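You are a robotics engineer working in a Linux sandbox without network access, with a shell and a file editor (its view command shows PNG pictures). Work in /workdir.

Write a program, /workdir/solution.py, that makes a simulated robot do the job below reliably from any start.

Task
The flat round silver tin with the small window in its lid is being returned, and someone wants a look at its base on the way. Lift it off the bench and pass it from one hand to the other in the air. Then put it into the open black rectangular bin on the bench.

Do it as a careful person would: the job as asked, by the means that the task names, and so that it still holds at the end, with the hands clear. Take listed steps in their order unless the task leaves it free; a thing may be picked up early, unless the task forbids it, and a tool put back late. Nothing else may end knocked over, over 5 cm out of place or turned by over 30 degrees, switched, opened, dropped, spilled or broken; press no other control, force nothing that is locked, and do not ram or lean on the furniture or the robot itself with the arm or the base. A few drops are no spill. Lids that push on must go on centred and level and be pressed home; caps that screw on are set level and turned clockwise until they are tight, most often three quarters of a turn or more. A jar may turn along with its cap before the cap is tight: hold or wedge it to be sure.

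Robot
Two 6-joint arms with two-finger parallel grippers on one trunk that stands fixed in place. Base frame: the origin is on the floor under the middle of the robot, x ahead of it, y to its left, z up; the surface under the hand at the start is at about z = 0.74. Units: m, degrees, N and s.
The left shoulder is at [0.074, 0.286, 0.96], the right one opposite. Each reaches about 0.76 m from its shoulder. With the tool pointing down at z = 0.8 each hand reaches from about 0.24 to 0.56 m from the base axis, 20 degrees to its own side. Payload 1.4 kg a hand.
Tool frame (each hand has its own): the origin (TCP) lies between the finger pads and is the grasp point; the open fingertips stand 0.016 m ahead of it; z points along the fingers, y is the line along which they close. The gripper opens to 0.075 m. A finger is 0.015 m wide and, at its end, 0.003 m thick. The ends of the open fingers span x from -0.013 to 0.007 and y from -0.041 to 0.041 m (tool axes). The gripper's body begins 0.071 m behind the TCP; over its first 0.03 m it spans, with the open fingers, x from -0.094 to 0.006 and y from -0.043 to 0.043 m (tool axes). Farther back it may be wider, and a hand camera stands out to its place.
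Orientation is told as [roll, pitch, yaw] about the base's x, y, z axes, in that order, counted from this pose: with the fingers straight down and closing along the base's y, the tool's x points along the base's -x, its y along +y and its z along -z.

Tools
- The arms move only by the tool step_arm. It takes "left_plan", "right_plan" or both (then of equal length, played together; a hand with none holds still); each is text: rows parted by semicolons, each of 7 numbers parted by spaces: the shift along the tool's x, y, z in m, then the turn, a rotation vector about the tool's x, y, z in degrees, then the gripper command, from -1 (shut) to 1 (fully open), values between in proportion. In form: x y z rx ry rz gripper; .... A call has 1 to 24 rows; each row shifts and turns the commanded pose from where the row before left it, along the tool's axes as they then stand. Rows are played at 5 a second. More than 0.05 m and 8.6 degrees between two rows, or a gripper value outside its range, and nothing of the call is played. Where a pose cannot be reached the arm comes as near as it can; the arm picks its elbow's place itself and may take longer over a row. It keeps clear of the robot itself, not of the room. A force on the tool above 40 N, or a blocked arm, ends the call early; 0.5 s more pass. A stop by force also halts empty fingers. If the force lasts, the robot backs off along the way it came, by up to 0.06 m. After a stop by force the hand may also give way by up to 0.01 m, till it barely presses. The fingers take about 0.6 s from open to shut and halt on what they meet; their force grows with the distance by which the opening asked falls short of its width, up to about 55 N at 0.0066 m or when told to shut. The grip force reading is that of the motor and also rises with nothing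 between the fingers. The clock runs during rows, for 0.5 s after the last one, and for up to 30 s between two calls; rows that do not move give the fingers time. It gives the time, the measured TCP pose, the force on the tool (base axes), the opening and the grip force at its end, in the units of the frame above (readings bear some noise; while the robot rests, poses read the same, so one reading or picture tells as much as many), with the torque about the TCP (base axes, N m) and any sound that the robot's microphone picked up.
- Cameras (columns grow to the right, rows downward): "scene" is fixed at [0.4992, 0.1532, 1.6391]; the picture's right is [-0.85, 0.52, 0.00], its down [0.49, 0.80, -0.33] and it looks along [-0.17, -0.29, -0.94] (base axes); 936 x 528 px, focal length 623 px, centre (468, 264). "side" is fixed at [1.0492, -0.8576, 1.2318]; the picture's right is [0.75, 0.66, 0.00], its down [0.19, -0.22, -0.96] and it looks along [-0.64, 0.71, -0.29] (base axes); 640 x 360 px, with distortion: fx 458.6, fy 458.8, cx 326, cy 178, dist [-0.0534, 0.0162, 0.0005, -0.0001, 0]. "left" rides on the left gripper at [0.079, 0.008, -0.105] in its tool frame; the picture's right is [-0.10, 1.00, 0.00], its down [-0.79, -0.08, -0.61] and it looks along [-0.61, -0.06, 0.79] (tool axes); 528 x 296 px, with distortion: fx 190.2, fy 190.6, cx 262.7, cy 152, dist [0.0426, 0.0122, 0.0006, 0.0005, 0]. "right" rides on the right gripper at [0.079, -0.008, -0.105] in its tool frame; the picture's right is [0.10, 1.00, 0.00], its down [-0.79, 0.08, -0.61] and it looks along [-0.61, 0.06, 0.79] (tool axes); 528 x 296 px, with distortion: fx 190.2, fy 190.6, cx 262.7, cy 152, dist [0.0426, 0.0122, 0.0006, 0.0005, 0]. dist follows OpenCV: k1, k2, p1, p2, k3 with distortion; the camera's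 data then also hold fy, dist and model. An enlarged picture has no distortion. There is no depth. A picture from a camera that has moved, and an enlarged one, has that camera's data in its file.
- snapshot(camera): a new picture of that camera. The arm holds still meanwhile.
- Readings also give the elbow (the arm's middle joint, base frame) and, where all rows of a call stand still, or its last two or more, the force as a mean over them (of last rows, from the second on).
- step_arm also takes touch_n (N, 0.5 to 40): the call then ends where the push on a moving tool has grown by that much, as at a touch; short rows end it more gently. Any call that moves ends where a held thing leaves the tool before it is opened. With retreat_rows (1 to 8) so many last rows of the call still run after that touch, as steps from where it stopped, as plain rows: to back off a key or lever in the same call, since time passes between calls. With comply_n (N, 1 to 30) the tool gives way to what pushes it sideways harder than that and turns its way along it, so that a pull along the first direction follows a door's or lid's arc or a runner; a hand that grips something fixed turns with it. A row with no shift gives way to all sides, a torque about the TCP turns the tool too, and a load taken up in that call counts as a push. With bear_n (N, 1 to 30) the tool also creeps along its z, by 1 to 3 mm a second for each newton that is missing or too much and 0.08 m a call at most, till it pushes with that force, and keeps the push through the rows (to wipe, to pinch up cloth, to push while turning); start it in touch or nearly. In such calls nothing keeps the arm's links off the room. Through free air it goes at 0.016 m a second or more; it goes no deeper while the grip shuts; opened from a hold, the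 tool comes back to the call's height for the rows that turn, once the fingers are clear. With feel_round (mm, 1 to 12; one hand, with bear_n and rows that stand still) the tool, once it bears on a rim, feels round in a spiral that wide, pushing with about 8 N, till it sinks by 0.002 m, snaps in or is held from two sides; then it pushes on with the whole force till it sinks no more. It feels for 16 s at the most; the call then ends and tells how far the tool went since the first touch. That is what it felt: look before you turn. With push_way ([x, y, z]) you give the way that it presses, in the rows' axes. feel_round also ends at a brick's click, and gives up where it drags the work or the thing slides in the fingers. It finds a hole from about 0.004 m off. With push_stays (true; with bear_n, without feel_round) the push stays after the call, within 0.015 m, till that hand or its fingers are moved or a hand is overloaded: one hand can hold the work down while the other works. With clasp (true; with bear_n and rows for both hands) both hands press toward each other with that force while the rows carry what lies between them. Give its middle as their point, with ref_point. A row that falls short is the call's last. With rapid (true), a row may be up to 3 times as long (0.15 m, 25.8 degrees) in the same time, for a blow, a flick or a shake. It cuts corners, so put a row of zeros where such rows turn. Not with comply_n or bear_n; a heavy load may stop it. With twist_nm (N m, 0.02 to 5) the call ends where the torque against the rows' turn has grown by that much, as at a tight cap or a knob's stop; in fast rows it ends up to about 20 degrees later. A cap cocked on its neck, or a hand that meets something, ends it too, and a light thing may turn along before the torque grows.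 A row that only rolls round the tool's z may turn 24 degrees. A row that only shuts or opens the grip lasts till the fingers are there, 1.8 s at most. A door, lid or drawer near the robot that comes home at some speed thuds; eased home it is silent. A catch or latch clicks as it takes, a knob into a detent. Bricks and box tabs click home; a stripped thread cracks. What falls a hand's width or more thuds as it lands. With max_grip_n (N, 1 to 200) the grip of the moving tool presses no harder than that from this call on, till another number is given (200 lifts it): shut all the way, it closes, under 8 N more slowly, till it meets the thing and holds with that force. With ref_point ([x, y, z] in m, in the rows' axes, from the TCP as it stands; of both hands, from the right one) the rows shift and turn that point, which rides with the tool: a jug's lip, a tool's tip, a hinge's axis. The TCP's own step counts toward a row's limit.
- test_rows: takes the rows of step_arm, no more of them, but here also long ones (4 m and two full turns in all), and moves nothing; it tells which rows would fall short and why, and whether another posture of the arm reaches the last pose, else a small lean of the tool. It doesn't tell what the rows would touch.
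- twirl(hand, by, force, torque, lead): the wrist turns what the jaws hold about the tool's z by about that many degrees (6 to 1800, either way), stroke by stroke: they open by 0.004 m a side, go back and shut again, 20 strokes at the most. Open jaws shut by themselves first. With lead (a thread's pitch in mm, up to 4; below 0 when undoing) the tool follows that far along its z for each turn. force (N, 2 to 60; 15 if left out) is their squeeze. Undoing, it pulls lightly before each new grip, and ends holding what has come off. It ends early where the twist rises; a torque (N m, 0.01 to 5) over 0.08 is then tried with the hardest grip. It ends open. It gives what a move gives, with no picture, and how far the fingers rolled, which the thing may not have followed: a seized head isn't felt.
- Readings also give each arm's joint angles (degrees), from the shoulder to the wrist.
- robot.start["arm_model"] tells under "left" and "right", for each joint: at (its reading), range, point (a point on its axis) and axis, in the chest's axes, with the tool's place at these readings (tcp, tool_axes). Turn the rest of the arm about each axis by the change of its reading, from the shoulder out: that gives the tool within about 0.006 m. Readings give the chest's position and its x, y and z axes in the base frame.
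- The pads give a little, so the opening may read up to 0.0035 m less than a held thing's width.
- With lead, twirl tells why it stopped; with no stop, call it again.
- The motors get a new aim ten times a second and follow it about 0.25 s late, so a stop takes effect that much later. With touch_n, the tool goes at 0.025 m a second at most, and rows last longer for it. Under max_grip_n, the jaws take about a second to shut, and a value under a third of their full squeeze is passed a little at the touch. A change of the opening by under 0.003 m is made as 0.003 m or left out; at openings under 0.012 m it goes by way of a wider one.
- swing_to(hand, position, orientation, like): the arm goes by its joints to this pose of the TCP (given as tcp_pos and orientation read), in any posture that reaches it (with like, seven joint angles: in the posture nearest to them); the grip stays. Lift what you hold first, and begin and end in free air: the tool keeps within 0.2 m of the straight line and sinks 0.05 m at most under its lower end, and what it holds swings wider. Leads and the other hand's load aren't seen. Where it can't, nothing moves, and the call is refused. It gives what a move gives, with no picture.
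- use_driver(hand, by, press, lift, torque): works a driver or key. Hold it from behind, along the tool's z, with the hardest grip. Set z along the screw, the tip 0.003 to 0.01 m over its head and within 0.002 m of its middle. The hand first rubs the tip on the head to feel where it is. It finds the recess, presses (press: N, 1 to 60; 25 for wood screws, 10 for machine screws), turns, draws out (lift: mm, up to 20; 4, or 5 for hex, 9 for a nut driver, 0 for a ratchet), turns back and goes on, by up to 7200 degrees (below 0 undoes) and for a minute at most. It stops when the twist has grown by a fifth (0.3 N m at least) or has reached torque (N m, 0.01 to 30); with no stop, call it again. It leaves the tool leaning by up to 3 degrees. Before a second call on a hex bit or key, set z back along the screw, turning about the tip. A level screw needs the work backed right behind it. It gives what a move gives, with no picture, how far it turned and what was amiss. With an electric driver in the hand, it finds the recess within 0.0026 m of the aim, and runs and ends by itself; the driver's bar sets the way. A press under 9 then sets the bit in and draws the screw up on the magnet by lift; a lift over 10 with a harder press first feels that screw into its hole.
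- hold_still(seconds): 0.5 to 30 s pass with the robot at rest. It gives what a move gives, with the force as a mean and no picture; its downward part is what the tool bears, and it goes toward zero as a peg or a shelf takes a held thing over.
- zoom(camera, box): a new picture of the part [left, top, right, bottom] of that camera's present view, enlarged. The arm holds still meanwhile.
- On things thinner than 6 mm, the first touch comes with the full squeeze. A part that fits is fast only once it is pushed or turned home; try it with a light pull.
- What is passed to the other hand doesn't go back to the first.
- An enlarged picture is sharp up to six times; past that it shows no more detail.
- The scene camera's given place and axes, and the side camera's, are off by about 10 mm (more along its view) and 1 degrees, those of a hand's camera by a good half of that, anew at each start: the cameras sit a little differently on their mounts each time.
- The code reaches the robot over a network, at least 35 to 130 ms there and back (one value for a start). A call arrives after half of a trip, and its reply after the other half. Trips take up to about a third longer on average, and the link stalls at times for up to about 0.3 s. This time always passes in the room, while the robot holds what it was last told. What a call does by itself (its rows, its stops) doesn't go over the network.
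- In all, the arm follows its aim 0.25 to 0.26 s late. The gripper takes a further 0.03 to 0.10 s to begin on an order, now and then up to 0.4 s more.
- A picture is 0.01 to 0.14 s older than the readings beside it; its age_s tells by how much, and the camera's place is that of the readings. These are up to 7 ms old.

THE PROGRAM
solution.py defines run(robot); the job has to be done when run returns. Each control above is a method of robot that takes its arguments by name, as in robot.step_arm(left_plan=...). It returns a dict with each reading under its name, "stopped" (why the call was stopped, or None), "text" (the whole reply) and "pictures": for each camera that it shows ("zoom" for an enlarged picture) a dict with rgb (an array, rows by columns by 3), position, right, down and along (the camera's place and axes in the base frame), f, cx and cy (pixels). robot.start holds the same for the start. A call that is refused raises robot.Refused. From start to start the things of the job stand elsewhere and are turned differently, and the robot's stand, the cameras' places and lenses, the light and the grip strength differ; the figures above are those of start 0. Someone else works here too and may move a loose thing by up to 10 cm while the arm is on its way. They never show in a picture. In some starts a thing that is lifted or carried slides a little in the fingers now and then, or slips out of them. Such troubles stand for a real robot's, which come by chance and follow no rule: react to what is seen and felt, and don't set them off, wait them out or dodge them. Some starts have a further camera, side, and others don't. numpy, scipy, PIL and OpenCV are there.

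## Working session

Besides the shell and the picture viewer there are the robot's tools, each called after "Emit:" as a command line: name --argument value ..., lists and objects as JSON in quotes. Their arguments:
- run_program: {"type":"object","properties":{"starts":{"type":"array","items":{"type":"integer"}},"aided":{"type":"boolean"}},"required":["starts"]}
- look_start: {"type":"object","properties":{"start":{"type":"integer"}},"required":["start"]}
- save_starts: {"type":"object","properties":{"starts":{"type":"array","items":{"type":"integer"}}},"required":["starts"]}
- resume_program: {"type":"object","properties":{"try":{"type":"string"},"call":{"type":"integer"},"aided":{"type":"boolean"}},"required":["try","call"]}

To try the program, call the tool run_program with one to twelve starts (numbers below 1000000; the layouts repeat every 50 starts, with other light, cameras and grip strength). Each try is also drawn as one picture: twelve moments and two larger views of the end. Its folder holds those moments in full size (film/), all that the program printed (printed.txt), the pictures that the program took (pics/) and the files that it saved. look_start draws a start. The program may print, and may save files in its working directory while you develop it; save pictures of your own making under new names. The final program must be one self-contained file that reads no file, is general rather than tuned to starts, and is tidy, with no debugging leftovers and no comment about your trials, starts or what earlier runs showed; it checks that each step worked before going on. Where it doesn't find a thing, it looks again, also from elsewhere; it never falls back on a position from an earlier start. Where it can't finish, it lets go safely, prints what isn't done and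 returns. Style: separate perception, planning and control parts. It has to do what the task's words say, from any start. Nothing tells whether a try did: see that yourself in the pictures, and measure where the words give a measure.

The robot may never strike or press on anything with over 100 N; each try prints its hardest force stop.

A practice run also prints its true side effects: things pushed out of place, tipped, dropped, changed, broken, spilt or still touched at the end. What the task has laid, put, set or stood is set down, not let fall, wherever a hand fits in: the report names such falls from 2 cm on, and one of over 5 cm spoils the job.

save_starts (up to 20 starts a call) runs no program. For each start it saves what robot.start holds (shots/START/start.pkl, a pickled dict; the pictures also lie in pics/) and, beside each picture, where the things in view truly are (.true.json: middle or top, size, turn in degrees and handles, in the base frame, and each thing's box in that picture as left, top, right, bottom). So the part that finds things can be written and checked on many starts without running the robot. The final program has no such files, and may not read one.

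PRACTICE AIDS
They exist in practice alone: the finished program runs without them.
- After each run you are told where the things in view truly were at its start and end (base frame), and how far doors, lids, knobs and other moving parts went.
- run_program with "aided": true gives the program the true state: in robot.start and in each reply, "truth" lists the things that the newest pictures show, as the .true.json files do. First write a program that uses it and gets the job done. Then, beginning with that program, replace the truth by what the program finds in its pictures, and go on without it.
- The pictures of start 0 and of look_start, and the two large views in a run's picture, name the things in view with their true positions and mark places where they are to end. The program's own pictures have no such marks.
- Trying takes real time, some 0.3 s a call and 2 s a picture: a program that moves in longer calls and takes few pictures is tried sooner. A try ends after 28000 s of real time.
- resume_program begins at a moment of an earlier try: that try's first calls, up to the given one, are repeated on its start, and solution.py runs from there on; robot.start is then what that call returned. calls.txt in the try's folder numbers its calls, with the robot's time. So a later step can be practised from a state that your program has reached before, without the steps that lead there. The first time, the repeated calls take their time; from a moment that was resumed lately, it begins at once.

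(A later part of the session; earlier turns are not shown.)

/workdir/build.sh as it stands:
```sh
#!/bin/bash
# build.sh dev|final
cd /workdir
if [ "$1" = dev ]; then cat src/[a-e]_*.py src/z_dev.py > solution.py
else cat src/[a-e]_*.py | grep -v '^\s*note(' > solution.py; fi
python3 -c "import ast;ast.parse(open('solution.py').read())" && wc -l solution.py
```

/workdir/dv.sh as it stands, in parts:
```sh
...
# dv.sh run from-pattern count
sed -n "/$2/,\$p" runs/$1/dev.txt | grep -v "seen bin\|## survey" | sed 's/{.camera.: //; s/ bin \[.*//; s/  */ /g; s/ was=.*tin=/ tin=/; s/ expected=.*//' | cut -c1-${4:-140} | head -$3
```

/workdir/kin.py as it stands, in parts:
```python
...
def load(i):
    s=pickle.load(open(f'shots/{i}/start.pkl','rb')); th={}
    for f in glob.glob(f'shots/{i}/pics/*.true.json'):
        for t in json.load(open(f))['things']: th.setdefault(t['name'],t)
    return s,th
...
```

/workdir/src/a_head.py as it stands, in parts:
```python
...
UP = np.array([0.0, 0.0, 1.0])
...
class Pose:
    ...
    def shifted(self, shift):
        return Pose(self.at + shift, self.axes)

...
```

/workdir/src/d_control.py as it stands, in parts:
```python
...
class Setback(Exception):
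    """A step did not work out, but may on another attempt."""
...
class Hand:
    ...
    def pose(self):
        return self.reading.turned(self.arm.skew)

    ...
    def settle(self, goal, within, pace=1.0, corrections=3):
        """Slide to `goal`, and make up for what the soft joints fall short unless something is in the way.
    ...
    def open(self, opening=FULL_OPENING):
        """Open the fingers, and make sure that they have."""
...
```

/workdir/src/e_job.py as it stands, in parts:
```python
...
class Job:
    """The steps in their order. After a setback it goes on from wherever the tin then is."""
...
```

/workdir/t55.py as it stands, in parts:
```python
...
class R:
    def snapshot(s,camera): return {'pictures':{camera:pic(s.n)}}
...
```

```bash
cd /workdir && python3 - <<'EOF'
import cv2,numpy as np,json
d='runs/038_start816/pics/'
ims=[cv2.imread(d+n+'_right.png') for n in ('013','020','035','054','073','097')]
cv2.imwrite('viz/a816.png',np.vstack([np.hstack(ims[i:i+2]) for i in (0,2,4)]))
for n in ('013','020','026','031','035','054','073','097','105'):
    j=json.load(open(d+n+'_right.json')); print(n,j['position'],j['along'])
EOF
sed -n '14,100p' runs/038_start816/calls.txt | awk '{printf "%s:%s:%s ", $1,$2,substr($4,1,4)}'; ./build.sh dev
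```

```text
013 [0.2789, -0.291, 0.8313] [0.9415, 0.1179, -0.3158]
020 [0.2402, -0.296, 0.9143] [0.9487, 0.1208, -0.2923]
026 [0.2131, -0.1411, 0.9186] [0.6824, -0.6592, -0.3162]
031 [0.2539, -0.3923, 0.8287] [0.6478, 0.7018, -0.2964]
035 [0.2578, -0.3931, 0.8293] [0.6473, 0.7018, -0.2977]
054 [0.2511, -0.3944, 0.8259] [0.6451, 0.716, -0.2665]
073 [0.2487, -0.3915, 0.8247] [0.632, 0.7245, -0.2752]
097 [0.2557, -0.407, 0.8279] [0.5328, 0.7926, -0.2965]
105 [0.2351, -0.4453, 0.9105] [0.5052, 0.8076, -0.3039]
14:16.2:step 15:17.2:hold 16:18.4:step 17:19.8:step 18:19.9:snap 19:22.1:step 20:23.3:step 21:23.3:snap 22:27.5:step 23:27.6:snap 24:31.8:step 25:33.1:step 26:33.9:step 27:34.0:snap 28:35.1:hold 29:35.9:step 30:36.7:step 31:36.7:snap 32:38.4:step 33:39.5:step 34:40.6:hold 35:42.4:step 36:43.9:step 37:45.8:step 38:45.9:snap 39:49.8:step 40:49.9:snap 41:51.3:step 42:52.7:step 43:52.7:snap 44:53.8:hold 45:54.6:step 46:55.4:step 47:55.4:snap 48:57.0:step 49:58.2:step 50:59.3:hold 51:60.5:step 52:61.9:step 53:63.5:step 54:65.5:step 55:65.5:snap 56:69.3:step 57:69.4:snap 58:70.9:step 59:72.3:step 60:72.4:snap 61:73.7:hold 62:74.4:step 63:74.5:snap 64:76.1:step 65:76.9:step 66:78.0:step 67:79.1:hold 68:80.3:step 69:82.1:step 70:83.4:step 71:85.4:step 72:85.5:snap 73:89.5:step 74:89.6:snap 75:91.8:step 76:92.5:step 77:92.6:snap 78:93.7:hold 79:94.5:step 80:95.2:step 81:96.0:step 82:96.8:step 83:96.8:snap 84:98.5:step 85:99.2:step 86:100.4:step 87:101.4:hold 88:102.6:step 89:104.0:step 90:104.0:snap 91:105.3:step 92:108.7:step 93:111.3:hold 94:112.3:hold 95:115.5:step 96:115.6:snap 97:116.9:hold 98:119.3:step 99:119.4:snap 100:121.3:step 1529 solution.py
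```

View /workdir/viz/a816.png

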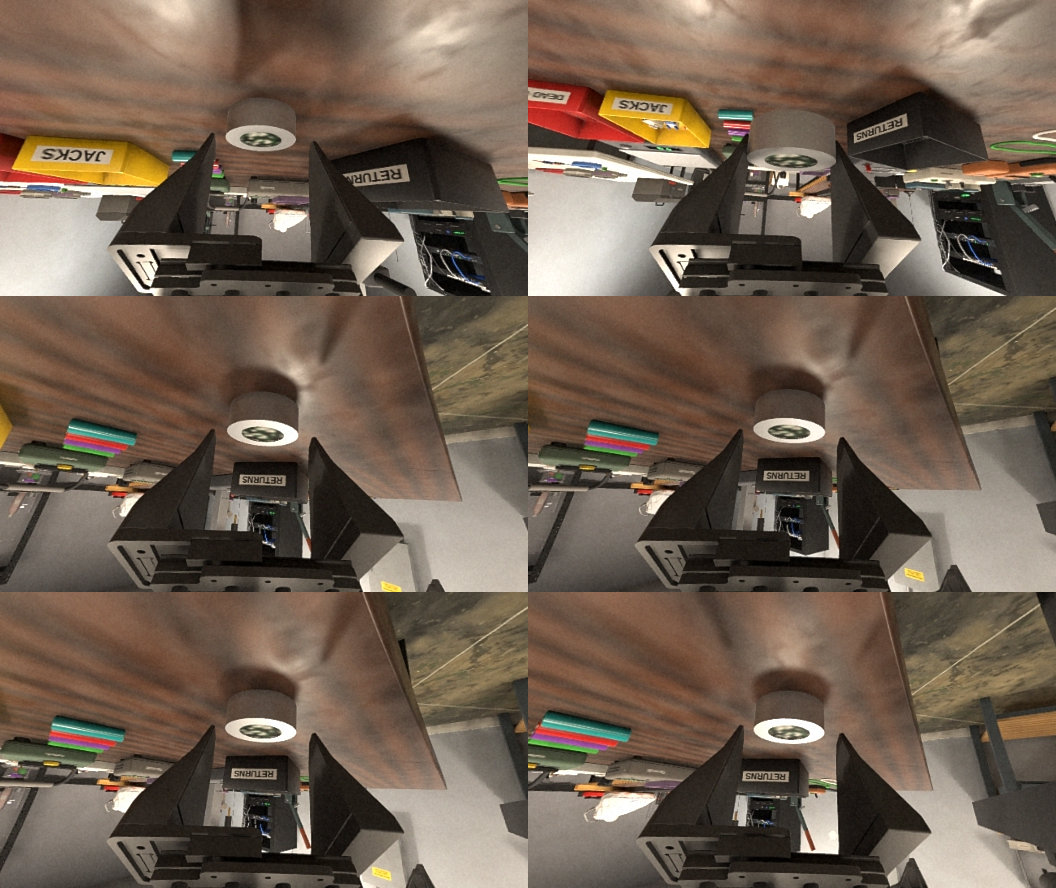

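```bash
cd /workdir && cat > solution.py <<'EOF'
import numpy as np
def show(tag, r):
    t=[(x['centre'],x['tilt']) for x in r.get('truth') or [] if x['name']=='desiccant tin']
    print(tag, r.get('right_tcp_pos'), r.get('right_orientation'), r.get('right_grip_width'), r.get('right_finger_force'), r.get('right_wrist_force'), r.get('right_joint angles'), r.get('stopped'), t)
def run(robot):
    show('start', robot.start)
    show('snap', robot.snapshot(camera='right'))
EOF
```

```text
(no output)
```

Emit:
resume_program --try "038_start816" --call 34 --aided true

```text
start 816: the program ran to its end; ended at 41 s after 1 calls; force stops 0; side effects: desiccant is still touched; desiccant was dropped, not set down; desiccant tin was let fall 12 cm into its place; picture: runs/040_start816/film.png
truly, at the start (base frame, m): desiccant tin middle [0.438, -0.276, 0.752], turned 48.0 degrees; returns bin middle [0.559, -0.032, 0.775], turned -25.0 degrees; lithium cell middle [0.568, -0.37, 0.749], turned -83.0 degrees; keystone jack middle [0.566, -0.47, 0.755], turned -98.0 degrees; lithium cell middle [0.612, -0.37, 0.749], turned -88.0 degrees; keystone jack middle [0.567, -0.501, 0.755], turned -107.0 degrees
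truly, at the end (base frame, m): desiccant tin middle [0.365, -0.278, 0.753], turned 51.0 degrees; returns bin middle [0.559, -0.032, 0.775], turned -25.0 degrees; lithium cell middle [0.568, -0.37, 0.749], turned -83.0 degrees; lithium cell middle [0.612, -0.37, 0.749], turned -88.0 degrees; keystone jack middle [0.566, -0.47, 0.755], turned -98.0 degrees; keystone jack middle [0.567, -0.501, 0.755], turned -107.0 degrees; lithium cell middle [0.656, -0.37, 0.749], turned -93.0 degrees; keystone jack middle [0.618, -0.472, 0.755], turned -108.0 degrees; white test lead middle [0.551, 0.324, 0.743]; keystone jack middle [0.571, -0.537, 0.755], turned -114.0 degrees; keystone jack middle [0.616, -0.504, 0.755], turned -97.0 degrees; white lead second plug middle [0.532, 0.473, 0.746], turned 0.0 degrees; jacks bin middle [0.615, -0.51, 0.762], turned -90.0 degrees; lithium cell middle [0.7, -0.37, 0.749], turned -98.0 degrees; white lead first plug middle [0.572, 0.448, 0.746], turned 0.0 degrees; keystone jack middle [0.62, -0.541, 0.755], turned -65.0 degrees
start [0.3645, -0.2793, 0.762] [-3.2, -34.9, 46.6] 0.0646 31.7 [-1.9, 0.4, 2.4] [-3.5, 18.3, 0.0, 146.6, -11.5, 66.3, -43.4] None [([0.365, -0.278, 0.753], 0)]
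snap None None None None None None None [([0.365, -0.278, 0.753], 0)]
```

Emit:
resume_program --try "038_start816" --call 35 --aided true

```text
start 816: the program ran to its end; ended at 42 s after 1 calls; force stops 0; side effects: desiccant was dropped, not set down; desiccant tin was let fall 12 cm into its place; picture: runs/041_start816/film.png
truly, at the start (base frame, m): desiccant tin middle [0.438, -0.276, 0.752], turned 48.0 degrees; returns bin middle [0.559, -0.032, 0.775], turned -25.0 degrees; lithium cell middle [0.568, -0.37, 0.749], turned -83.0 degrees; keystone jack middle [0.566, -0.47, 0.755], turned -98.0 degrees; lithium cell middle [0.612, -0.37, 0.749], turned -88.0 degrees; keystone jack middle [0.567, -0.501, 0.755], turned -107.0 degrees
truly, at the end (base frame, m): desiccant tin middle [0.359, -0.278, 0.752], turned 54.0 degrees; returns bin middle [0.559, -0.032, 0.775], turned -25.0 degrees; lithium cell middle [0.568, -0.37, 0.749], turned -83.0 degrees; lithium cell middle [0.612, -0.37, 0.749], turned -88.0 degrees; keystone jack middle [0.566, -0.47, 0.755], turned -98.0 degrees; keystone jack middle [0.567, -0.501, 0.755], turned -107.0 degrees; lithium cell middle [0.656, -0.37, 0.749], turned -93.0 degrees; keystone jack middle [0.618, -0.472, 0.755], turned -108.0 degrees; white test lead middle [0.551, 0.324, 0.743]; keystone jack middle [0.571, -0.537, 0.755], turned -114.0 degrees; white lead second plug middle [0.532, 0.473, 0.746], turned 0.0 degrees; keystone jack middle [0.616, -0.504, 0.755], turned -97.0 degrees; jacks bin middle [0.615, -0.51, 0.762], turned -90.0 degrees; lithium cell middle [0.7, -0.37, 0.749], turned -98.0 degrees; white lead first plug middle [0.572, 0.448, 0.746], turned 0.0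 degrees; keystone jack middle [0.62, -0.541, 0.755], turned -65.0 degrees
start [0.363, -0.28, 0.798] [-2.9, -34.8, 46.2] 0.0346 0.0 [0.1, 0.3, 0.5] [-3.7, 9.5, 0.0, 144.8, -0.6, 66.2, -43.4] stopped in row 3 (right hand): the held thing left the tool; the commanded pose is now the measured one [([0.359, -0.278, 0.752], 0)]
snap None None None None None None None [([0.359, -0.278, 0.752], 0)]
```

```bash
cd /workdir && cp final_v3.py solution.py; ls runs | tail -3; ls runs/04*/pics
```

```text
039_start827
040_start816
041_start816
runs/040_start816/pics:
042_right.json
042_right.png

runs/041_start816/pics:
044_right.json
044_right.png
```

```bash
cd /workdir && cat > solution.py <<'EOF'
import numpy as np
def show(tag, r):
    t=[(x['centre'],x['tilt']) for x in r.get('truth') or [] if x['name']=='desiccant tin']
    print(tag, r.get('right_tcp_pos'), r.get('right_orientation'), r.get('right_grip_width'), r.get('right_finger_force'), r.get('right_wrist_force'), r.get('stopped'), t)
def run(robot):
    show('start', robot.start)
    show('snap', robot.snapshot(camera='right'))
EOF
```

```text
(no output)
```

Emit:
resume_program --try "038_start816" --call 50 --aided true

```text
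start 816: the program ran to its end; ended at 59 s after 1 calls; force stops 0; side effects: desiccant is still touched; desiccant was dropped, not set down; desiccant tin was let fall 12 cm into its place; picture: runs/042_start816/film.png
truly, at the start (base frame, m): desiccant tin middle [0.438, -0.276, 0.752], turned 48.0 degrees; returns bin middle [0.559, -0.032, 0.775], turned -25.0 degrees; lithium cell middle [0.568, -0.37, 0.749], turned -83.0 degrees; keystone jack middle [0.566, -0.47, 0.755], turned -98.0 degrees; lithium cell middle [0.612, -0.37, 0.749], turned -88.0 degrees; keystone jack middle [0.567, -0.501, 0.755], turned -107.0 degrees
truly, at the end (base frame, m): desiccant tin middle [0.358, -0.278, 0.753], turned 53.0 degrees; returns bin middle [0.559, -0.032, 0.775], turned -25.0 degrees; lithium cell middle [0.568, -0.37, 0.749], turned -83.0 degrees; lithium cell middle [0.612, -0.37, 0.749], turned -88.0 degrees; keystone jack middle [0.566, -0.47, 0.755], turned -98.0 degrees; keystone jack middle [0.567, -0.501, 0.755], turned -107.0 degrees; lithium cell middle [0.656, -0.37, 0.749], turned -93.0 degrees; keystone jack middle [0.618, -0.472, 0.755], turned -108.0 degrees; white test lead middle [0.551, 0.324, 0.743]; keystone jack middle [0.571, -0.537, 0.755], turned -114.0 degrees; white lead second plug middle [0.532, 0.473, 0.746], turned 0.0 degrees; keystone jack middle [0.616, -0.504, 0.755], turned -97.0 degrees; jacks bin middle [0.615, -0.51, 0.762], turned -90.0 degrees; white lead first plug middle [0.572, 0.448, 0.746], turned 0.0 degrees; lithium cell middle [0.7, -0.37, 0.749], turned -98.0 degrees; keystone jack middle [0.62, -0.541, 0.755], turned -65.0 degrees
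start [0.3561, -0.281, 0.7601] [-1.4, -36.3, 46.0] 0.0642 32.3 [-2.0, 0.6, 1.1] None [([0.358, -0.278, 0.753], 0)]
snap None None None None None None [([0.358, -0.278, 0.753], 0)]
```

Emit:
resume_program --try "038_start816" --call 87 --aided true

```text
start 816: the program ran to its end; ended at 105 s after 1 calls; force stops 0; side effects: desiccant was dropped, not set down; desiccant tin was let fall 12 cm into its place; picture: runs/043_start816/film.png
truly, at the start (base frame, m): desiccant tin middle [0.438, -0.276, 0.752], turned 48.0 degrees; returns bin middle [0.559, -0.032, 0.775], turned -25.0 degrees; lithium cell middle [0.568, -0.37, 0.749], turned -83.0 degrees; keystone jack middle [0.566, -0.47, 0.755], turned -98.0 degrees; lithium cell middle [0.612, -0.37, 0.749], turned -88.0 degrees; keystone jack middle [0.567, -0.501, 0.755], turned -107.0 degrees
truly, at the end (base frame, m): desiccant tin middle [0.354, -0.278, 0.752], turned 53.0 degrees; returns bin middle [0.559, -0.032, 0.775], turned -25.0 degrees; lithium cell middle [0.568, -0.37, 0.749], turned -83.0 degrees; white test lead middle [0.551, 0.324, 0.743]; keystone jack middle [0.566, -0.47, 0.755], turned -98.0 degrees; keystone jack middle [0.567, -0.501, 0.755], turned -107.0 degrees; white lead second plug middle [0.532, 0.473, 0.746], turned 0.0 degrees; lithium cell middle [0.612, -0.37, 0.749], turned -88.0 degrees; white lead first plug middle [0.572, 0.448, 0.746], turned 0.0 degrees; keystone jack middle [0.571, -0.537, 0.755], turned -114.0 degrees; keystone jack middle [0.618, -0.472, 0.755], turned -108.0 degrees; green test lead middle [0.621, 0.324, 0.743]; keystone jack middle [0.616, -0.504, 0.755], turned -97.0 degrees; jacks bin middle [0.615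, -0.51, 0.762], turned -90.0 degrees; green lead second plug middle [0.602, 0.473, 0.746], turned 0.0 degrees; lithium cell middle [0.656, -0.37, 0.749], turned -93.0 degrees
start [0.2953, -0.3645, 0.9031] [2.0, -26.7, 42.9] 0.0 42.3 [-0.8, 1.4, -0.5] None [([0.354, -0.278, 0.752], 0)]
snap None None None None None None [([0.354, -0.278, 0.752], 0)]
```

```bash
cd /workdir && cp final_v3.py solution.py; python3 - <<'EOF'
import cv2,numpy as np,glob
fs=[sorted(glob.glob(f'runs/{n}_start816/pics/*_right.png'))[-1] for n in ('040','042','043')]
ims=[cv2.resize(cv2.imread(f)[60:230,160:370],None,fx=2,fy=2,interpolation=cv2.INTER_CUBIC) for f in fs]
cv2.imwrite('viz/b816.png',np.hstack(ims))
EOF
```

```text
(no output)
```

View /workdir/viz/b816.png

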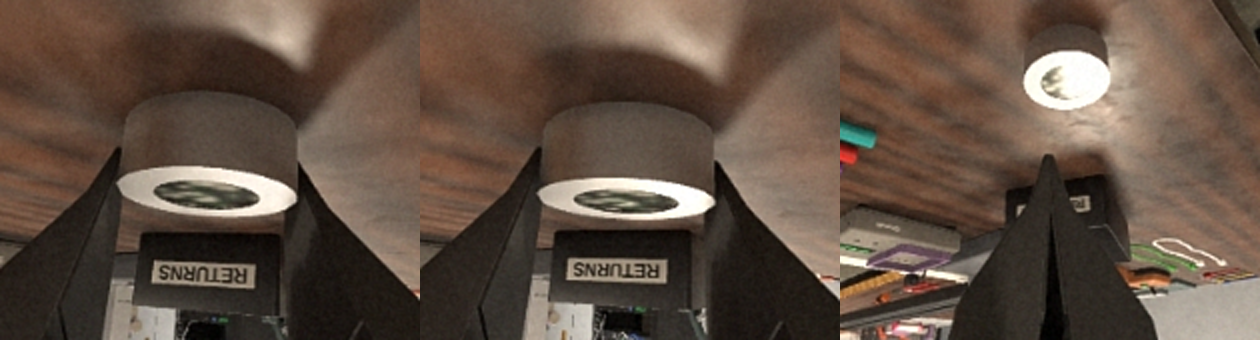

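```bash
cd /workdir && cat > fault_repick.py <<'EOF'

_pick=Job.pick_up; _n=[0]
def pick_up(self, rough):
    _pick(self, rough)
    if _n[0] < 4:
        _n[0]+=1
        hand=self.holder
        tin=hand.pose*hand.held
        goal=hand.pose.shifted(np.array([0.362,-0.278,0.7535])-tin.at)
        hand.settle(goal.shifted(0.04*UP),0.004); hand.settle(goal,0.004,0.3)
        hand.open(); raise Setback("test: laid down")
Job.pick_up=pick_up
EOF
./build.sh dev && cat fault_repick.py >> solution.py
```

```text
1529 solution.py
```

Emit:
run_program --starts '[816,866]' --aided true

```text
start 816: the program ran to its end; ended at 235 s after 196 calls; force stops 0; side effects: none; picture: runs/044_start816/film.png
truly, at the start (base frame, m): desiccant tin middle [0.438, -0.276, 0.752], turned 48.0 degrees; returns bin middle [0.559, -0.032, 0.775], turned -25.0 degrees; lithium cell middle [0.568, -0.37, 0.749], turned -83.0 degrees; keystone jack middle [0.566, -0.47, 0.755], turned -98.0 degrees; lithium cell middle [0.612, -0.37, 0.749], turned -88.0 degrees; keystone jack middle [0.567, -0.501, 0.755], turned -107.0 degrees
truly, at the end (base frame, m): desiccant tin middle [0.572, -0.072, 0.756], turned 107.0 degrees; returns bin middle [0.559, -0.032, 0.775], turned -25.0 degrees; white test lead middle [0.551, 0.324, 0.743]; lithium cell middle [0.568, -0.37, 0.749], turned -83.0 degrees; white lead second plug middle [0.532, 0.473, 0.746], turned 0.0 degrees; white lead first plug middle [0.572, 0.448, 0.746], turned 0.0 degrees; keystone jack middle [0.566, -0.47, 0.755], turned -98.0 degrees; lithium cell middle [0.612, -0.37, 0.749], turned -88.0 degrees; keystone jack middle [0.567, -0.501, 0.755], turned -107.0 degrees; green test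 lead middle [0.621, 0.324, 0.743]; green lead second plug middle [0.602, 0.473, 0.746], turned 0.0 degrees; keystone jack middle [0.571, -0.537, 0.755], turned -114.0 degrees; keystone jack middle [0.618, -0.472, 0.755], turned -108.0 degrees; lithium cell middle [0.656, -0.37, 0.749], turned -93.0 degrees; green lead first plug middle [0.642, 0.448, 0.746], turned 0.0 degrees; keystone jack middle [0.616, -0.504, 0.755], turned -97.0 degrees
truly, parts that move: insert press power switch turns from -24 (shut) to 24 (open) degrees: -24 at the start, -24 to -24 on the way, -24 at the end; insert press handle slides from 0 (shut) to 62 (open) mm: -0 at the start, -0 to -0 on the way, -0 at the end
Setback: test: laid down.
Setback: the tin has moved.
Setback: test: laid down.
Setback: test: laid down.
Setback: test: laid down.
Setback: the tin slipped out of the right hand.
Setback: the tin slipped out of the right hand.
Done: the tin was passed from hand to hand and lies in the bin.

start 866: the program ran to its end; ended at 186 s after 156 calls; force stops 0; side effects: none; picture: runs/044_start866/film.png
truly, at the start (base frame, m): desiccant tin middle [0.438, -0.276, 0.752], turned 48.0 degrees; returns bin middle [0.559, -0.032, 0.775], turned -25.0 degrees; lithium cell middle [0.568, -0.37, 0.749], turned -83.0 degrees; lithium cell middle [0.612, -0.37, 0.749], turned -88.0 degrees; keystone jack middle [0.566, -0.47, 0.755], turned -98.0 degrees; keystone jack middle [0.567, -0.501, 0.755], turned -107.0 degrees; lithium cell middle [0.656, -0.37, 0.749], turned -93.0 degrees
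truly, at the end (base frame, m): desiccant tin middle [0.548, -0.077, 0.756], turned 98.0 degrees; returns bin middle [0.559, -0.032, 0.775], turned -25.0 degrees; white test lead middle [0.551, 0.324, 0.743]; lithium cell middle [0.568, -0.37, 0.749], turned -83.0 degrees; keystone jack middle [0.566, -0.47, 0.755], turned -98.0 degrees; lithium cell middle [0.612, -0.37, 0.749], turned -88.0 degrees; keystone jack middle [0.567, -0.501, 0.755], turned -107.0 degrees; green test lead middle [0.621, 0.324, 0.743]; keystone jack middle [0.571, -0.537, 0.755], turned -114.0 degrees; keystone jack middle [0.618, -0.472, 0.755], turned -108.0 degrees; lithium cell middle [0.656, -0.37, 0.749], turned -93.0 degrees; keystone jack middle [0.616, -0.505, 0.755], turned -97.0 degrees; green lead first plug middle [0.642, 0.448, 0.746], turned 0.0 degrees; jacks bin middle [0.615, -0.51, 0.762], turned -90.0 degrees; keystone jack middle [0.62, -0.541, 0.755], turned -65.0 degrees; lithium cell middle [0.7, -0.37, 0.749], turned -98.0 degrees
truly, parts that move: insert press power switch turns from -24 (shut) to 24 (open) degrees: -24 at the start, -24 to -24 on the way, -24 at the end; insert press handle slides from 0 (shut) to 62 (open) mm: -0 at the start, -0 to -0 on the way, -0 at the end
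Setback: the tin has moved.
Setback: test: laid down.
Setback: test: laid down.
Setback: test: laid down.
Setback: test: laid down.
Done: the tin was passed from hand to hand and lies in the bin.
```

```bash
cd /workdir && cp final_v3.py solution.py; for r in runs/044_*; do echo $r; grep -h "max_grip\|SETBACK\|size up" $r/dev.txt | sed 's/  */ /g; s/np.float64//g; s/hand=([^)]*) //; s/bin=([^)]*)//; s/z\[[^]]*\] yaw -*0//' | cut -c1-170; done
```

```text
runs/044_start816
## size up skew [-1.7 -0.6 1.2] tin=([ 437.3 -271.1 752.9] )  clutter=0 pick=Pick(heading=(4.379719617651453), tilt=(35.0)) lid_up=True
 13 t 14.7 step r rows 1 {'max_grip_n': 35} at [ 438.3 -276.2 762.3] F [-1.5, -0.3, 2.9] w 74.9/65.0 q [ 4 27 134 -15 92 -1] 
## SETBACK why=test: laid down
## size up skew [-2.2 0.3 1.5] tin=([ 361.1 -273.2 751. ] )  clutter=0 pick=Pick(heading=(45.09848515080044), tilt=(35.0)) lid_up=True
## SETBACK why=the tin has moved
## size up skew [-2.5 0.4 1.7] tin=([ 316.9 -307.9 751.8] )  clutter=31 pick=Pick(heading=(-61.76078083271795), tilt=(35.0)) lid_up=True
 45 t 52.0 step r rows 1 {'max_grip_n': 35} at [ 314.8 -307.6 760.5] F [-0.3, -0.7, 1.5] w 74.9/65.0 q [ 13 18 146 8 126 71] 
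## SETBACK why=test: laid down
## size up skew [-2.3 0.1 1.6] tin=([ 365.8 -274.9 750.6] )  clutter=0 pick=Pick(heading=(44.6898999178647), tilt=(35.0)) lid_up=True
 68 t 80.6 step r rows 1 {'max_grip_n': 35} at [ 365.2 -281.2 762.8] F [-2.4, -1.0, 1.0] w 74.9/65.0 q [ -4 18 147 -12 67 -44] 
## SETBACK why=test: laid down
## size up skew [-2.2 0.3 1.5] tin=([ 361.1 -273.9 751.2] )  clutter=0 pick=Pick(heading=(44.95046528063265), tilt=(35.0)) lid_up=True
 89 t105.9 step r rows 1 {'max_grip_n': 35} at [ 359. -278.6 760.4] F [-1.1, 0.4, 1.1] w 74.9/64.6 q [ -3 18 148 -13 66 -44] 
## SETBACK why=test: laid down
## size up skew [-2.3 -0. 1.6] tin=([ 362. -275. 752.3] )  clutter=0 pick=Pick(heading=(44.74108707186771), tilt=(35.0)) lid_up=True
117 t136.0 step r rows 1 {'max_grip_n': 35} at [ 359.3 -281.3 760. ] F [-0.3, 0.4, 1.7] w 74.9/64.6 q [ -4 18 148 -13 67 -44] 
## SETBACK why=the tin slipped out of the right hand
## size up skew [-1.2 0.8 0.8] tin=([ 349.3 -278.1 751.2] )  clutter=0 pick=Pick(heading=(54.33330086251713), tilt=(35.0)) lid_up=True
131 t152.7 step r rows 1 {'max_grip_n': 35} at [ 350.8 -281.8 760.8] F [0.3, 0.0, 0.1] w 74.9/64.6 q [ -7 18 146 -6 60 -56] 
## SETBACK why=the tin slipped out of the right hand
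## size up skew [-1. 0.3 0.7] tin=([ 342.2 -277.9 753.4] )  clutter=0 pick=Pick(heading=(54.48281179232623), tilt=(35.0)) lid_up=True
148 t172.4 step r rows 1 {'max_grip_n': 35} at [ 342.2 -278.8 763.5] F [-3.5, -1.0, 0.8] w 74.9/64.2 q [ -6 16 148 -4 60 -56] 
171 t201.4 step l rows 1 {'max_grip_n': 35} at [383.8 -37.5 910.6] F [-1.9, 1.2, 2.4] w 25.1/63.8 q [ 26 34 121 -41 34 66] 
runs/044_start866
## size up skew [-1.4 -0.2 1. ] tin=([ 437. -272.4 751.6] )  clutter=0 pick=Pick(heading=(4.183498827383385), tilt=(35.0)) lid_up=True
## SETBACK why=the tin has moved
## size up skew [-1.5 0. 1.1] tin=([ 426.8 -331.4 750.6] )  clutter=0 pick=Pick(heading=(-4.893219287918739), tilt=(35.0)) lid_up=True
 20 t 23.4 step r rows 1 {'max_grip_n': 35} at [ 426.4 -331.8 761.8] F [-1.4, 0.9, 0.4] w 74.9/64.4 q [ -4 25 137 -18 92 0] 
## SETBACK why=test: laid down
## size up skew [-1.9 -0.4 1.4] tin=([ 359.6 -273.2 752.9] )  clutter=0 pick=Pick(heading=(45.11763526971036), tilt=(35.0)) lid_up=True
 42 t 48.3 step r rows 1 {'max_grip_n': 35} at [ 358.7 -278.8 760.1] F [-1.4, -1.0, 0.9] w 74.9/64.8 q [ -3 18 148 -12 66 -44] 
## SETBACK why=test: laid down
## size up skew [-1.1 1.4 0.7] tin=([ 356.7 -277.4 747.9] )  clutter=0 pick=Pick(heading=(44.3626380646522), tilt=(35.0)) lid_up=True
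 64 t 71.6 step r rows 1 {'max_grip_n': 35} at [ 357.3 -280.1 762.2] F [-1.4, -0.4, 0.6] w 74.9/64.4 q [ -5 18 149 -14 63 -44] 
## SETBACK why=test: laid down
## size up skew [-1.2 1.2 0.8] tin=([ 357.1 -276.1 748.3] )  clutter=0 pick=Pick(heading=(44.60439838640247), tilt=(35.0)) lid_up=True
 87 t 95.7 step r rows 1 {'max_grip_n': 35} at [ 357.4 -279.3 762.7] F [-1.2, 0.0, 2.4] w 74.9/64.8 q [ -5 17 149 -13 64 -44] 
## SETBACK why=test: laid down
## size up skew [-1.5 1.2 1. ] tin=([ 355.5 -276.5 749.2] )  clutter=0 pick=Pick(heading=(44.553253397704516), tilt=(35.0)) lid_up=True
109 t119.0 step r rows 1 {'max_grip_n': 35} at [ 357. -278.8 760.2] F [-0.9, -1.0, 0.8] w 74.9/64.4 q [ -5 18 149 -15 64 -44] 
131 t151.5 step l rows 1 {'max_grip_n': 35} at [376.2 -35.3 926.3] F [-0.4, 1.6, 1.1] w 24.5/64.4 q [ 27 28 120 -26 37 62] 
```

```bash
cd /workdir && sed 's/  */ /g; s/{.camera.: //; s/ was=.*tin=/ tin=/; s/ bin \[.*//; s/ bin=([^)]*)//; s/np.float64//g' runs/044_start816/dev.txt | grep -v "## survey\|## line\|## size" | awk '$1>=88&&$1<=94 || $1>=116&&$1<=123 || $1>=130&&$1<=137 || $1>=147&&$1<=153 || /held/' | cut -c1-200 | head -40
```

```text
## held held=([5.8 0. 9.5] z[-33.2 -0.1 -46.7] yaw 180) tin=([ 365.7 -281.4 862. ] z[-0.4 -0.2 57.3] yaw 4)
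## held held=([3.6 0. 8.1] z[-34. 0.1 -46.1] yaw -180) tin=([ 279.4 -241.9 863.3] z[ 0.4 -1.3 57.3] yaw -62)
## held held=([ 3.3 0. 11.3] z[-33.5 -1.7 -46.4] yaw 180) tin=([ 312.5 -330.1 858.2] z[ 2.1 -0.1 57.3] yaw 45)
 88 t104.7 step r rows 5 at [ 356.7 -278.3 760.2] F [-2.6, -0.5, 1.1] w 74.9/74.9 q [ -3 18 149 -13 66 -43] 
 89 t105.9 step r rows 1 {'max_grip_n': 35} at [ 359. -278.6 760.4] F [-1.1, 0.4, 1.1] w 74.9/64.6 q [ -3 18 148 -13 66 -44] 
 90 t106.9 hold r rows 1 {'seconds': 0.5} at [ 359.1 -278.6 760.4] F [0.0, 0.4, 1.1] w 74.9/64.6 q [ -3 18 148 -13 66 -44] 
 91 t108.1 step r rows 3 at [ 353.6 -278.8 795.4] F [-2.6, -1.5, -2.1] w 74.9/64.6 q [ -3 8 147 -1 67 -43] 
 92 t109.5 step r rows 4 at [ 306. -330.4 868.7] F [0.7, 1.8, -2.8] w 74.9/64.6 q [-19 -11 143 30 60 -59] 
 93 snapshot 'right'} tin [0.306, -0.327, 0.859] yaw 51.0 tilt 2
## held held=([ 1.1 0. 10.5] z[-32.9 -1.3 -46.9] yaw 180) tin=([ 309.5 -327.2 859.2] z[ 1.5 -0.5 57.3] yaw 45)
 94 t110.9 step r rows 3 at [ 360.9 -281.7 809.7] F [-2.5, -0.9, 1.7] w 74.9/64.6 q [ -5 7 144 4 65 -45] 
116 t134.8 step r rows 1 at [ 358.4 -281. 760. ] F [0.7, -0.2, 2.2] w 74.9/74.5 q [ -4 18 148 -13 67 -44] 
117 t136.0 step r rows 1 {'max_grip_n': 35} at [ 359.3 -281.3 760. ] F [-0.3, 0.4, 1.7] w 74.9/64.6 q [ -4 18 148 -13 67 -44] 
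118 t137.1 hold r rows 1 {'seconds': 0.5} at [ 359.3 -281.3 760. ] F [-1.8, -0.2, 1.3] w 74.9/64.6 q [ -4 18 148 -13 67 -44] 
119 t139.2 step r rows 3 at [ 355.1 -280.8 794.9] F [-0.5, 0.0, 0.5] w 74.9/28.9 q [ -4 9 147 -2 67 -44] {'stopped': 'stopped in row 3 (right hand): the held thing left the tool; the commanded pose is
120 t140.6 step r rows 4 at [ 352.1 -281.5 894.3] F [0.4, 0.2, -3.9] w 74.9/0.0 q [ -4 -8 134 28 67 -44] 
121 t142.6 step r rows 7 at [ 331.1 -328.8 982.8] F [1.9, 0.3, 0.6] w 74.9/74.5 q [ -5 -5 108 61 89 -6] 
122 snapshot 'scene'} tin [0.35, -0.281, 0.752] yaw 65.0 tilt 0
123 t145.9 step r rows 8 at [ 289.8 -352.8 872.8] F [3.4, -0.5, 0.0] w 74.9/74.5 q [-27 -9 140 41 57 -76] 
130 t151.4 step r rows 1 at [ 349.9 -281.3 760.4] F [-1.7, 1.0, 0.0] w 74.9/74.5 q [ -7 18 147 -6 60 -56] 
131 t152.7 step r rows 1 {'max_grip_n': 35} at [ 350.8 -281.8 760.8] F [0.3, 0.0, 0.1] w 74.9/64.6 q [ -7 18 146 -6 60 -56] 
132 t153.7 hold r rows 1 {'seconds': 0.5} at [ 350.8 -281.8 760.8] F [0.1, 0.0, -0.2] w 74.9/64.6 q [ -7 18 146 -6 60 -56] 
133 t154.9 step r rows 3 at [ 348.9 -280.7 797.8] F [-0.3, 0.4, -1.9] w 74.9/51.7 q [ -7 10 144 6 60 -56] {'stopped': 'stopped in row 3 (right hand): the held thing left the tool; the commanded pose i
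134 t157.0 hold r rows 1 {'seconds': 1.5} at [ 348.9 -281.1 797.6] F [0.8, -0.3, -0.8] w 74.9/0.0 q [ -7 10 144 6 60 -56] 
135 t158.3 step r rows 4 at [ 346.6 -281. 893.5] F [-0.6, 1.1, -2.5] w 74.9/0.0 q [ -7 -6 132 34 60 -56] 
136 t160.5 step r rows 8 at [ 331.1 -330.5 981.7] F [-3.5, -0.3, -1.7] w 74.9/74.9 q [ -6 -6 109 60 89 -7] 
137 snapshot 'scene'} tin [0.343, -0.28, 0.752] yaw 64.0 tilt 0
147 t171.3 step r rows 5 at [ 341.4 -278.1 763.8] F [-4.0, -0.8, 2.7] w 74.9/74.9 q [ -6 16 148 -4 60 -56] 
148 t172.4 step r rows 1 {'max_grip_n': 35} at [ 342.2 -278.8 763.5] F [-3.5, -1.0, 0.8] w 74.9/64.2 q [ -6 16 148 -4 60 -56] 
149 t173.5 hold r rows 1 {'seconds': 0.5} at [ 342.2 -278.8 763.5] F [-4.0, 1.2, 2.8] w 74.9/64.2 q [ -6 16 148 -4 60 -56] 
150 t174.7 step r rows 3 at [ 339.5 -278.9 797.2] F [1.0, -0.3, -3.7] w 74.9/64.2 q [ -6 8 145 7 60 -56] 
151 t176.0 step r rows 4 at [ 297.5 -341.8 871.3] F [0.5, 0.9, -4.8] w 74.9/64.2 q [-24 -8 140 39 56 -75] 
152 snapshot 'right'} tin [0.296, -0.34, 0.858] yaw 63.0 tilt 1
## held held=([ 4.1 0. 11.9] z[-33.2 0.4 -46.7] yaw -180) tin=([ 299.2 -339. 859.1] z[ 0.1 0.8 57.3] yaw 54)
153 t177.2 step r rows 2 at [ 296.6 -341.3 903.7] F [0.5, 1.0, -4.8] w 74.9/64.2 q [-24 -12 134 48 56 -75] 
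## held held=([12.3 0. 20.7] z[-33.6 0.4 -46.4] yaw -180) tin=([382.1 -51.7 909.7] z[ -4.1 -17.7 54.4] yaw 80)
## held held=([ 0.2 0. 14. ] z[ 0. -57.3 0. ] yaw 180) tin=([380.7 -49.6 914.3] z[ -0. -14.4 55.5] yaw 80)
## placing tool=([542.6 -59. 790.1] z[ 14.7 -30.8 -46. ] yaw 178) held=([ 0.2 0. 14. ] z[ 0. -57.3 0. ] yaw 180)
## held held=([ 1.5 0. 11.9] z[ 0. -57.3 0. ] yaw 180) tin=([480.4 21.6 954.3] z[-12.6 -47.7 29.2] yaw 93)
## placing tool=([557.7 -57.3 787.7] z[ 19.6 -31.7 -43.5] yaw -170) held=([ 1.5 0. 11.9] z[ 0. -57.3 0. ] yaw 180)
```

```bash
cd /workdir && cmp solution.py final_v3.py && cmp solution.py runs/038_start801/solution.py && echo same
```

```text
same
```

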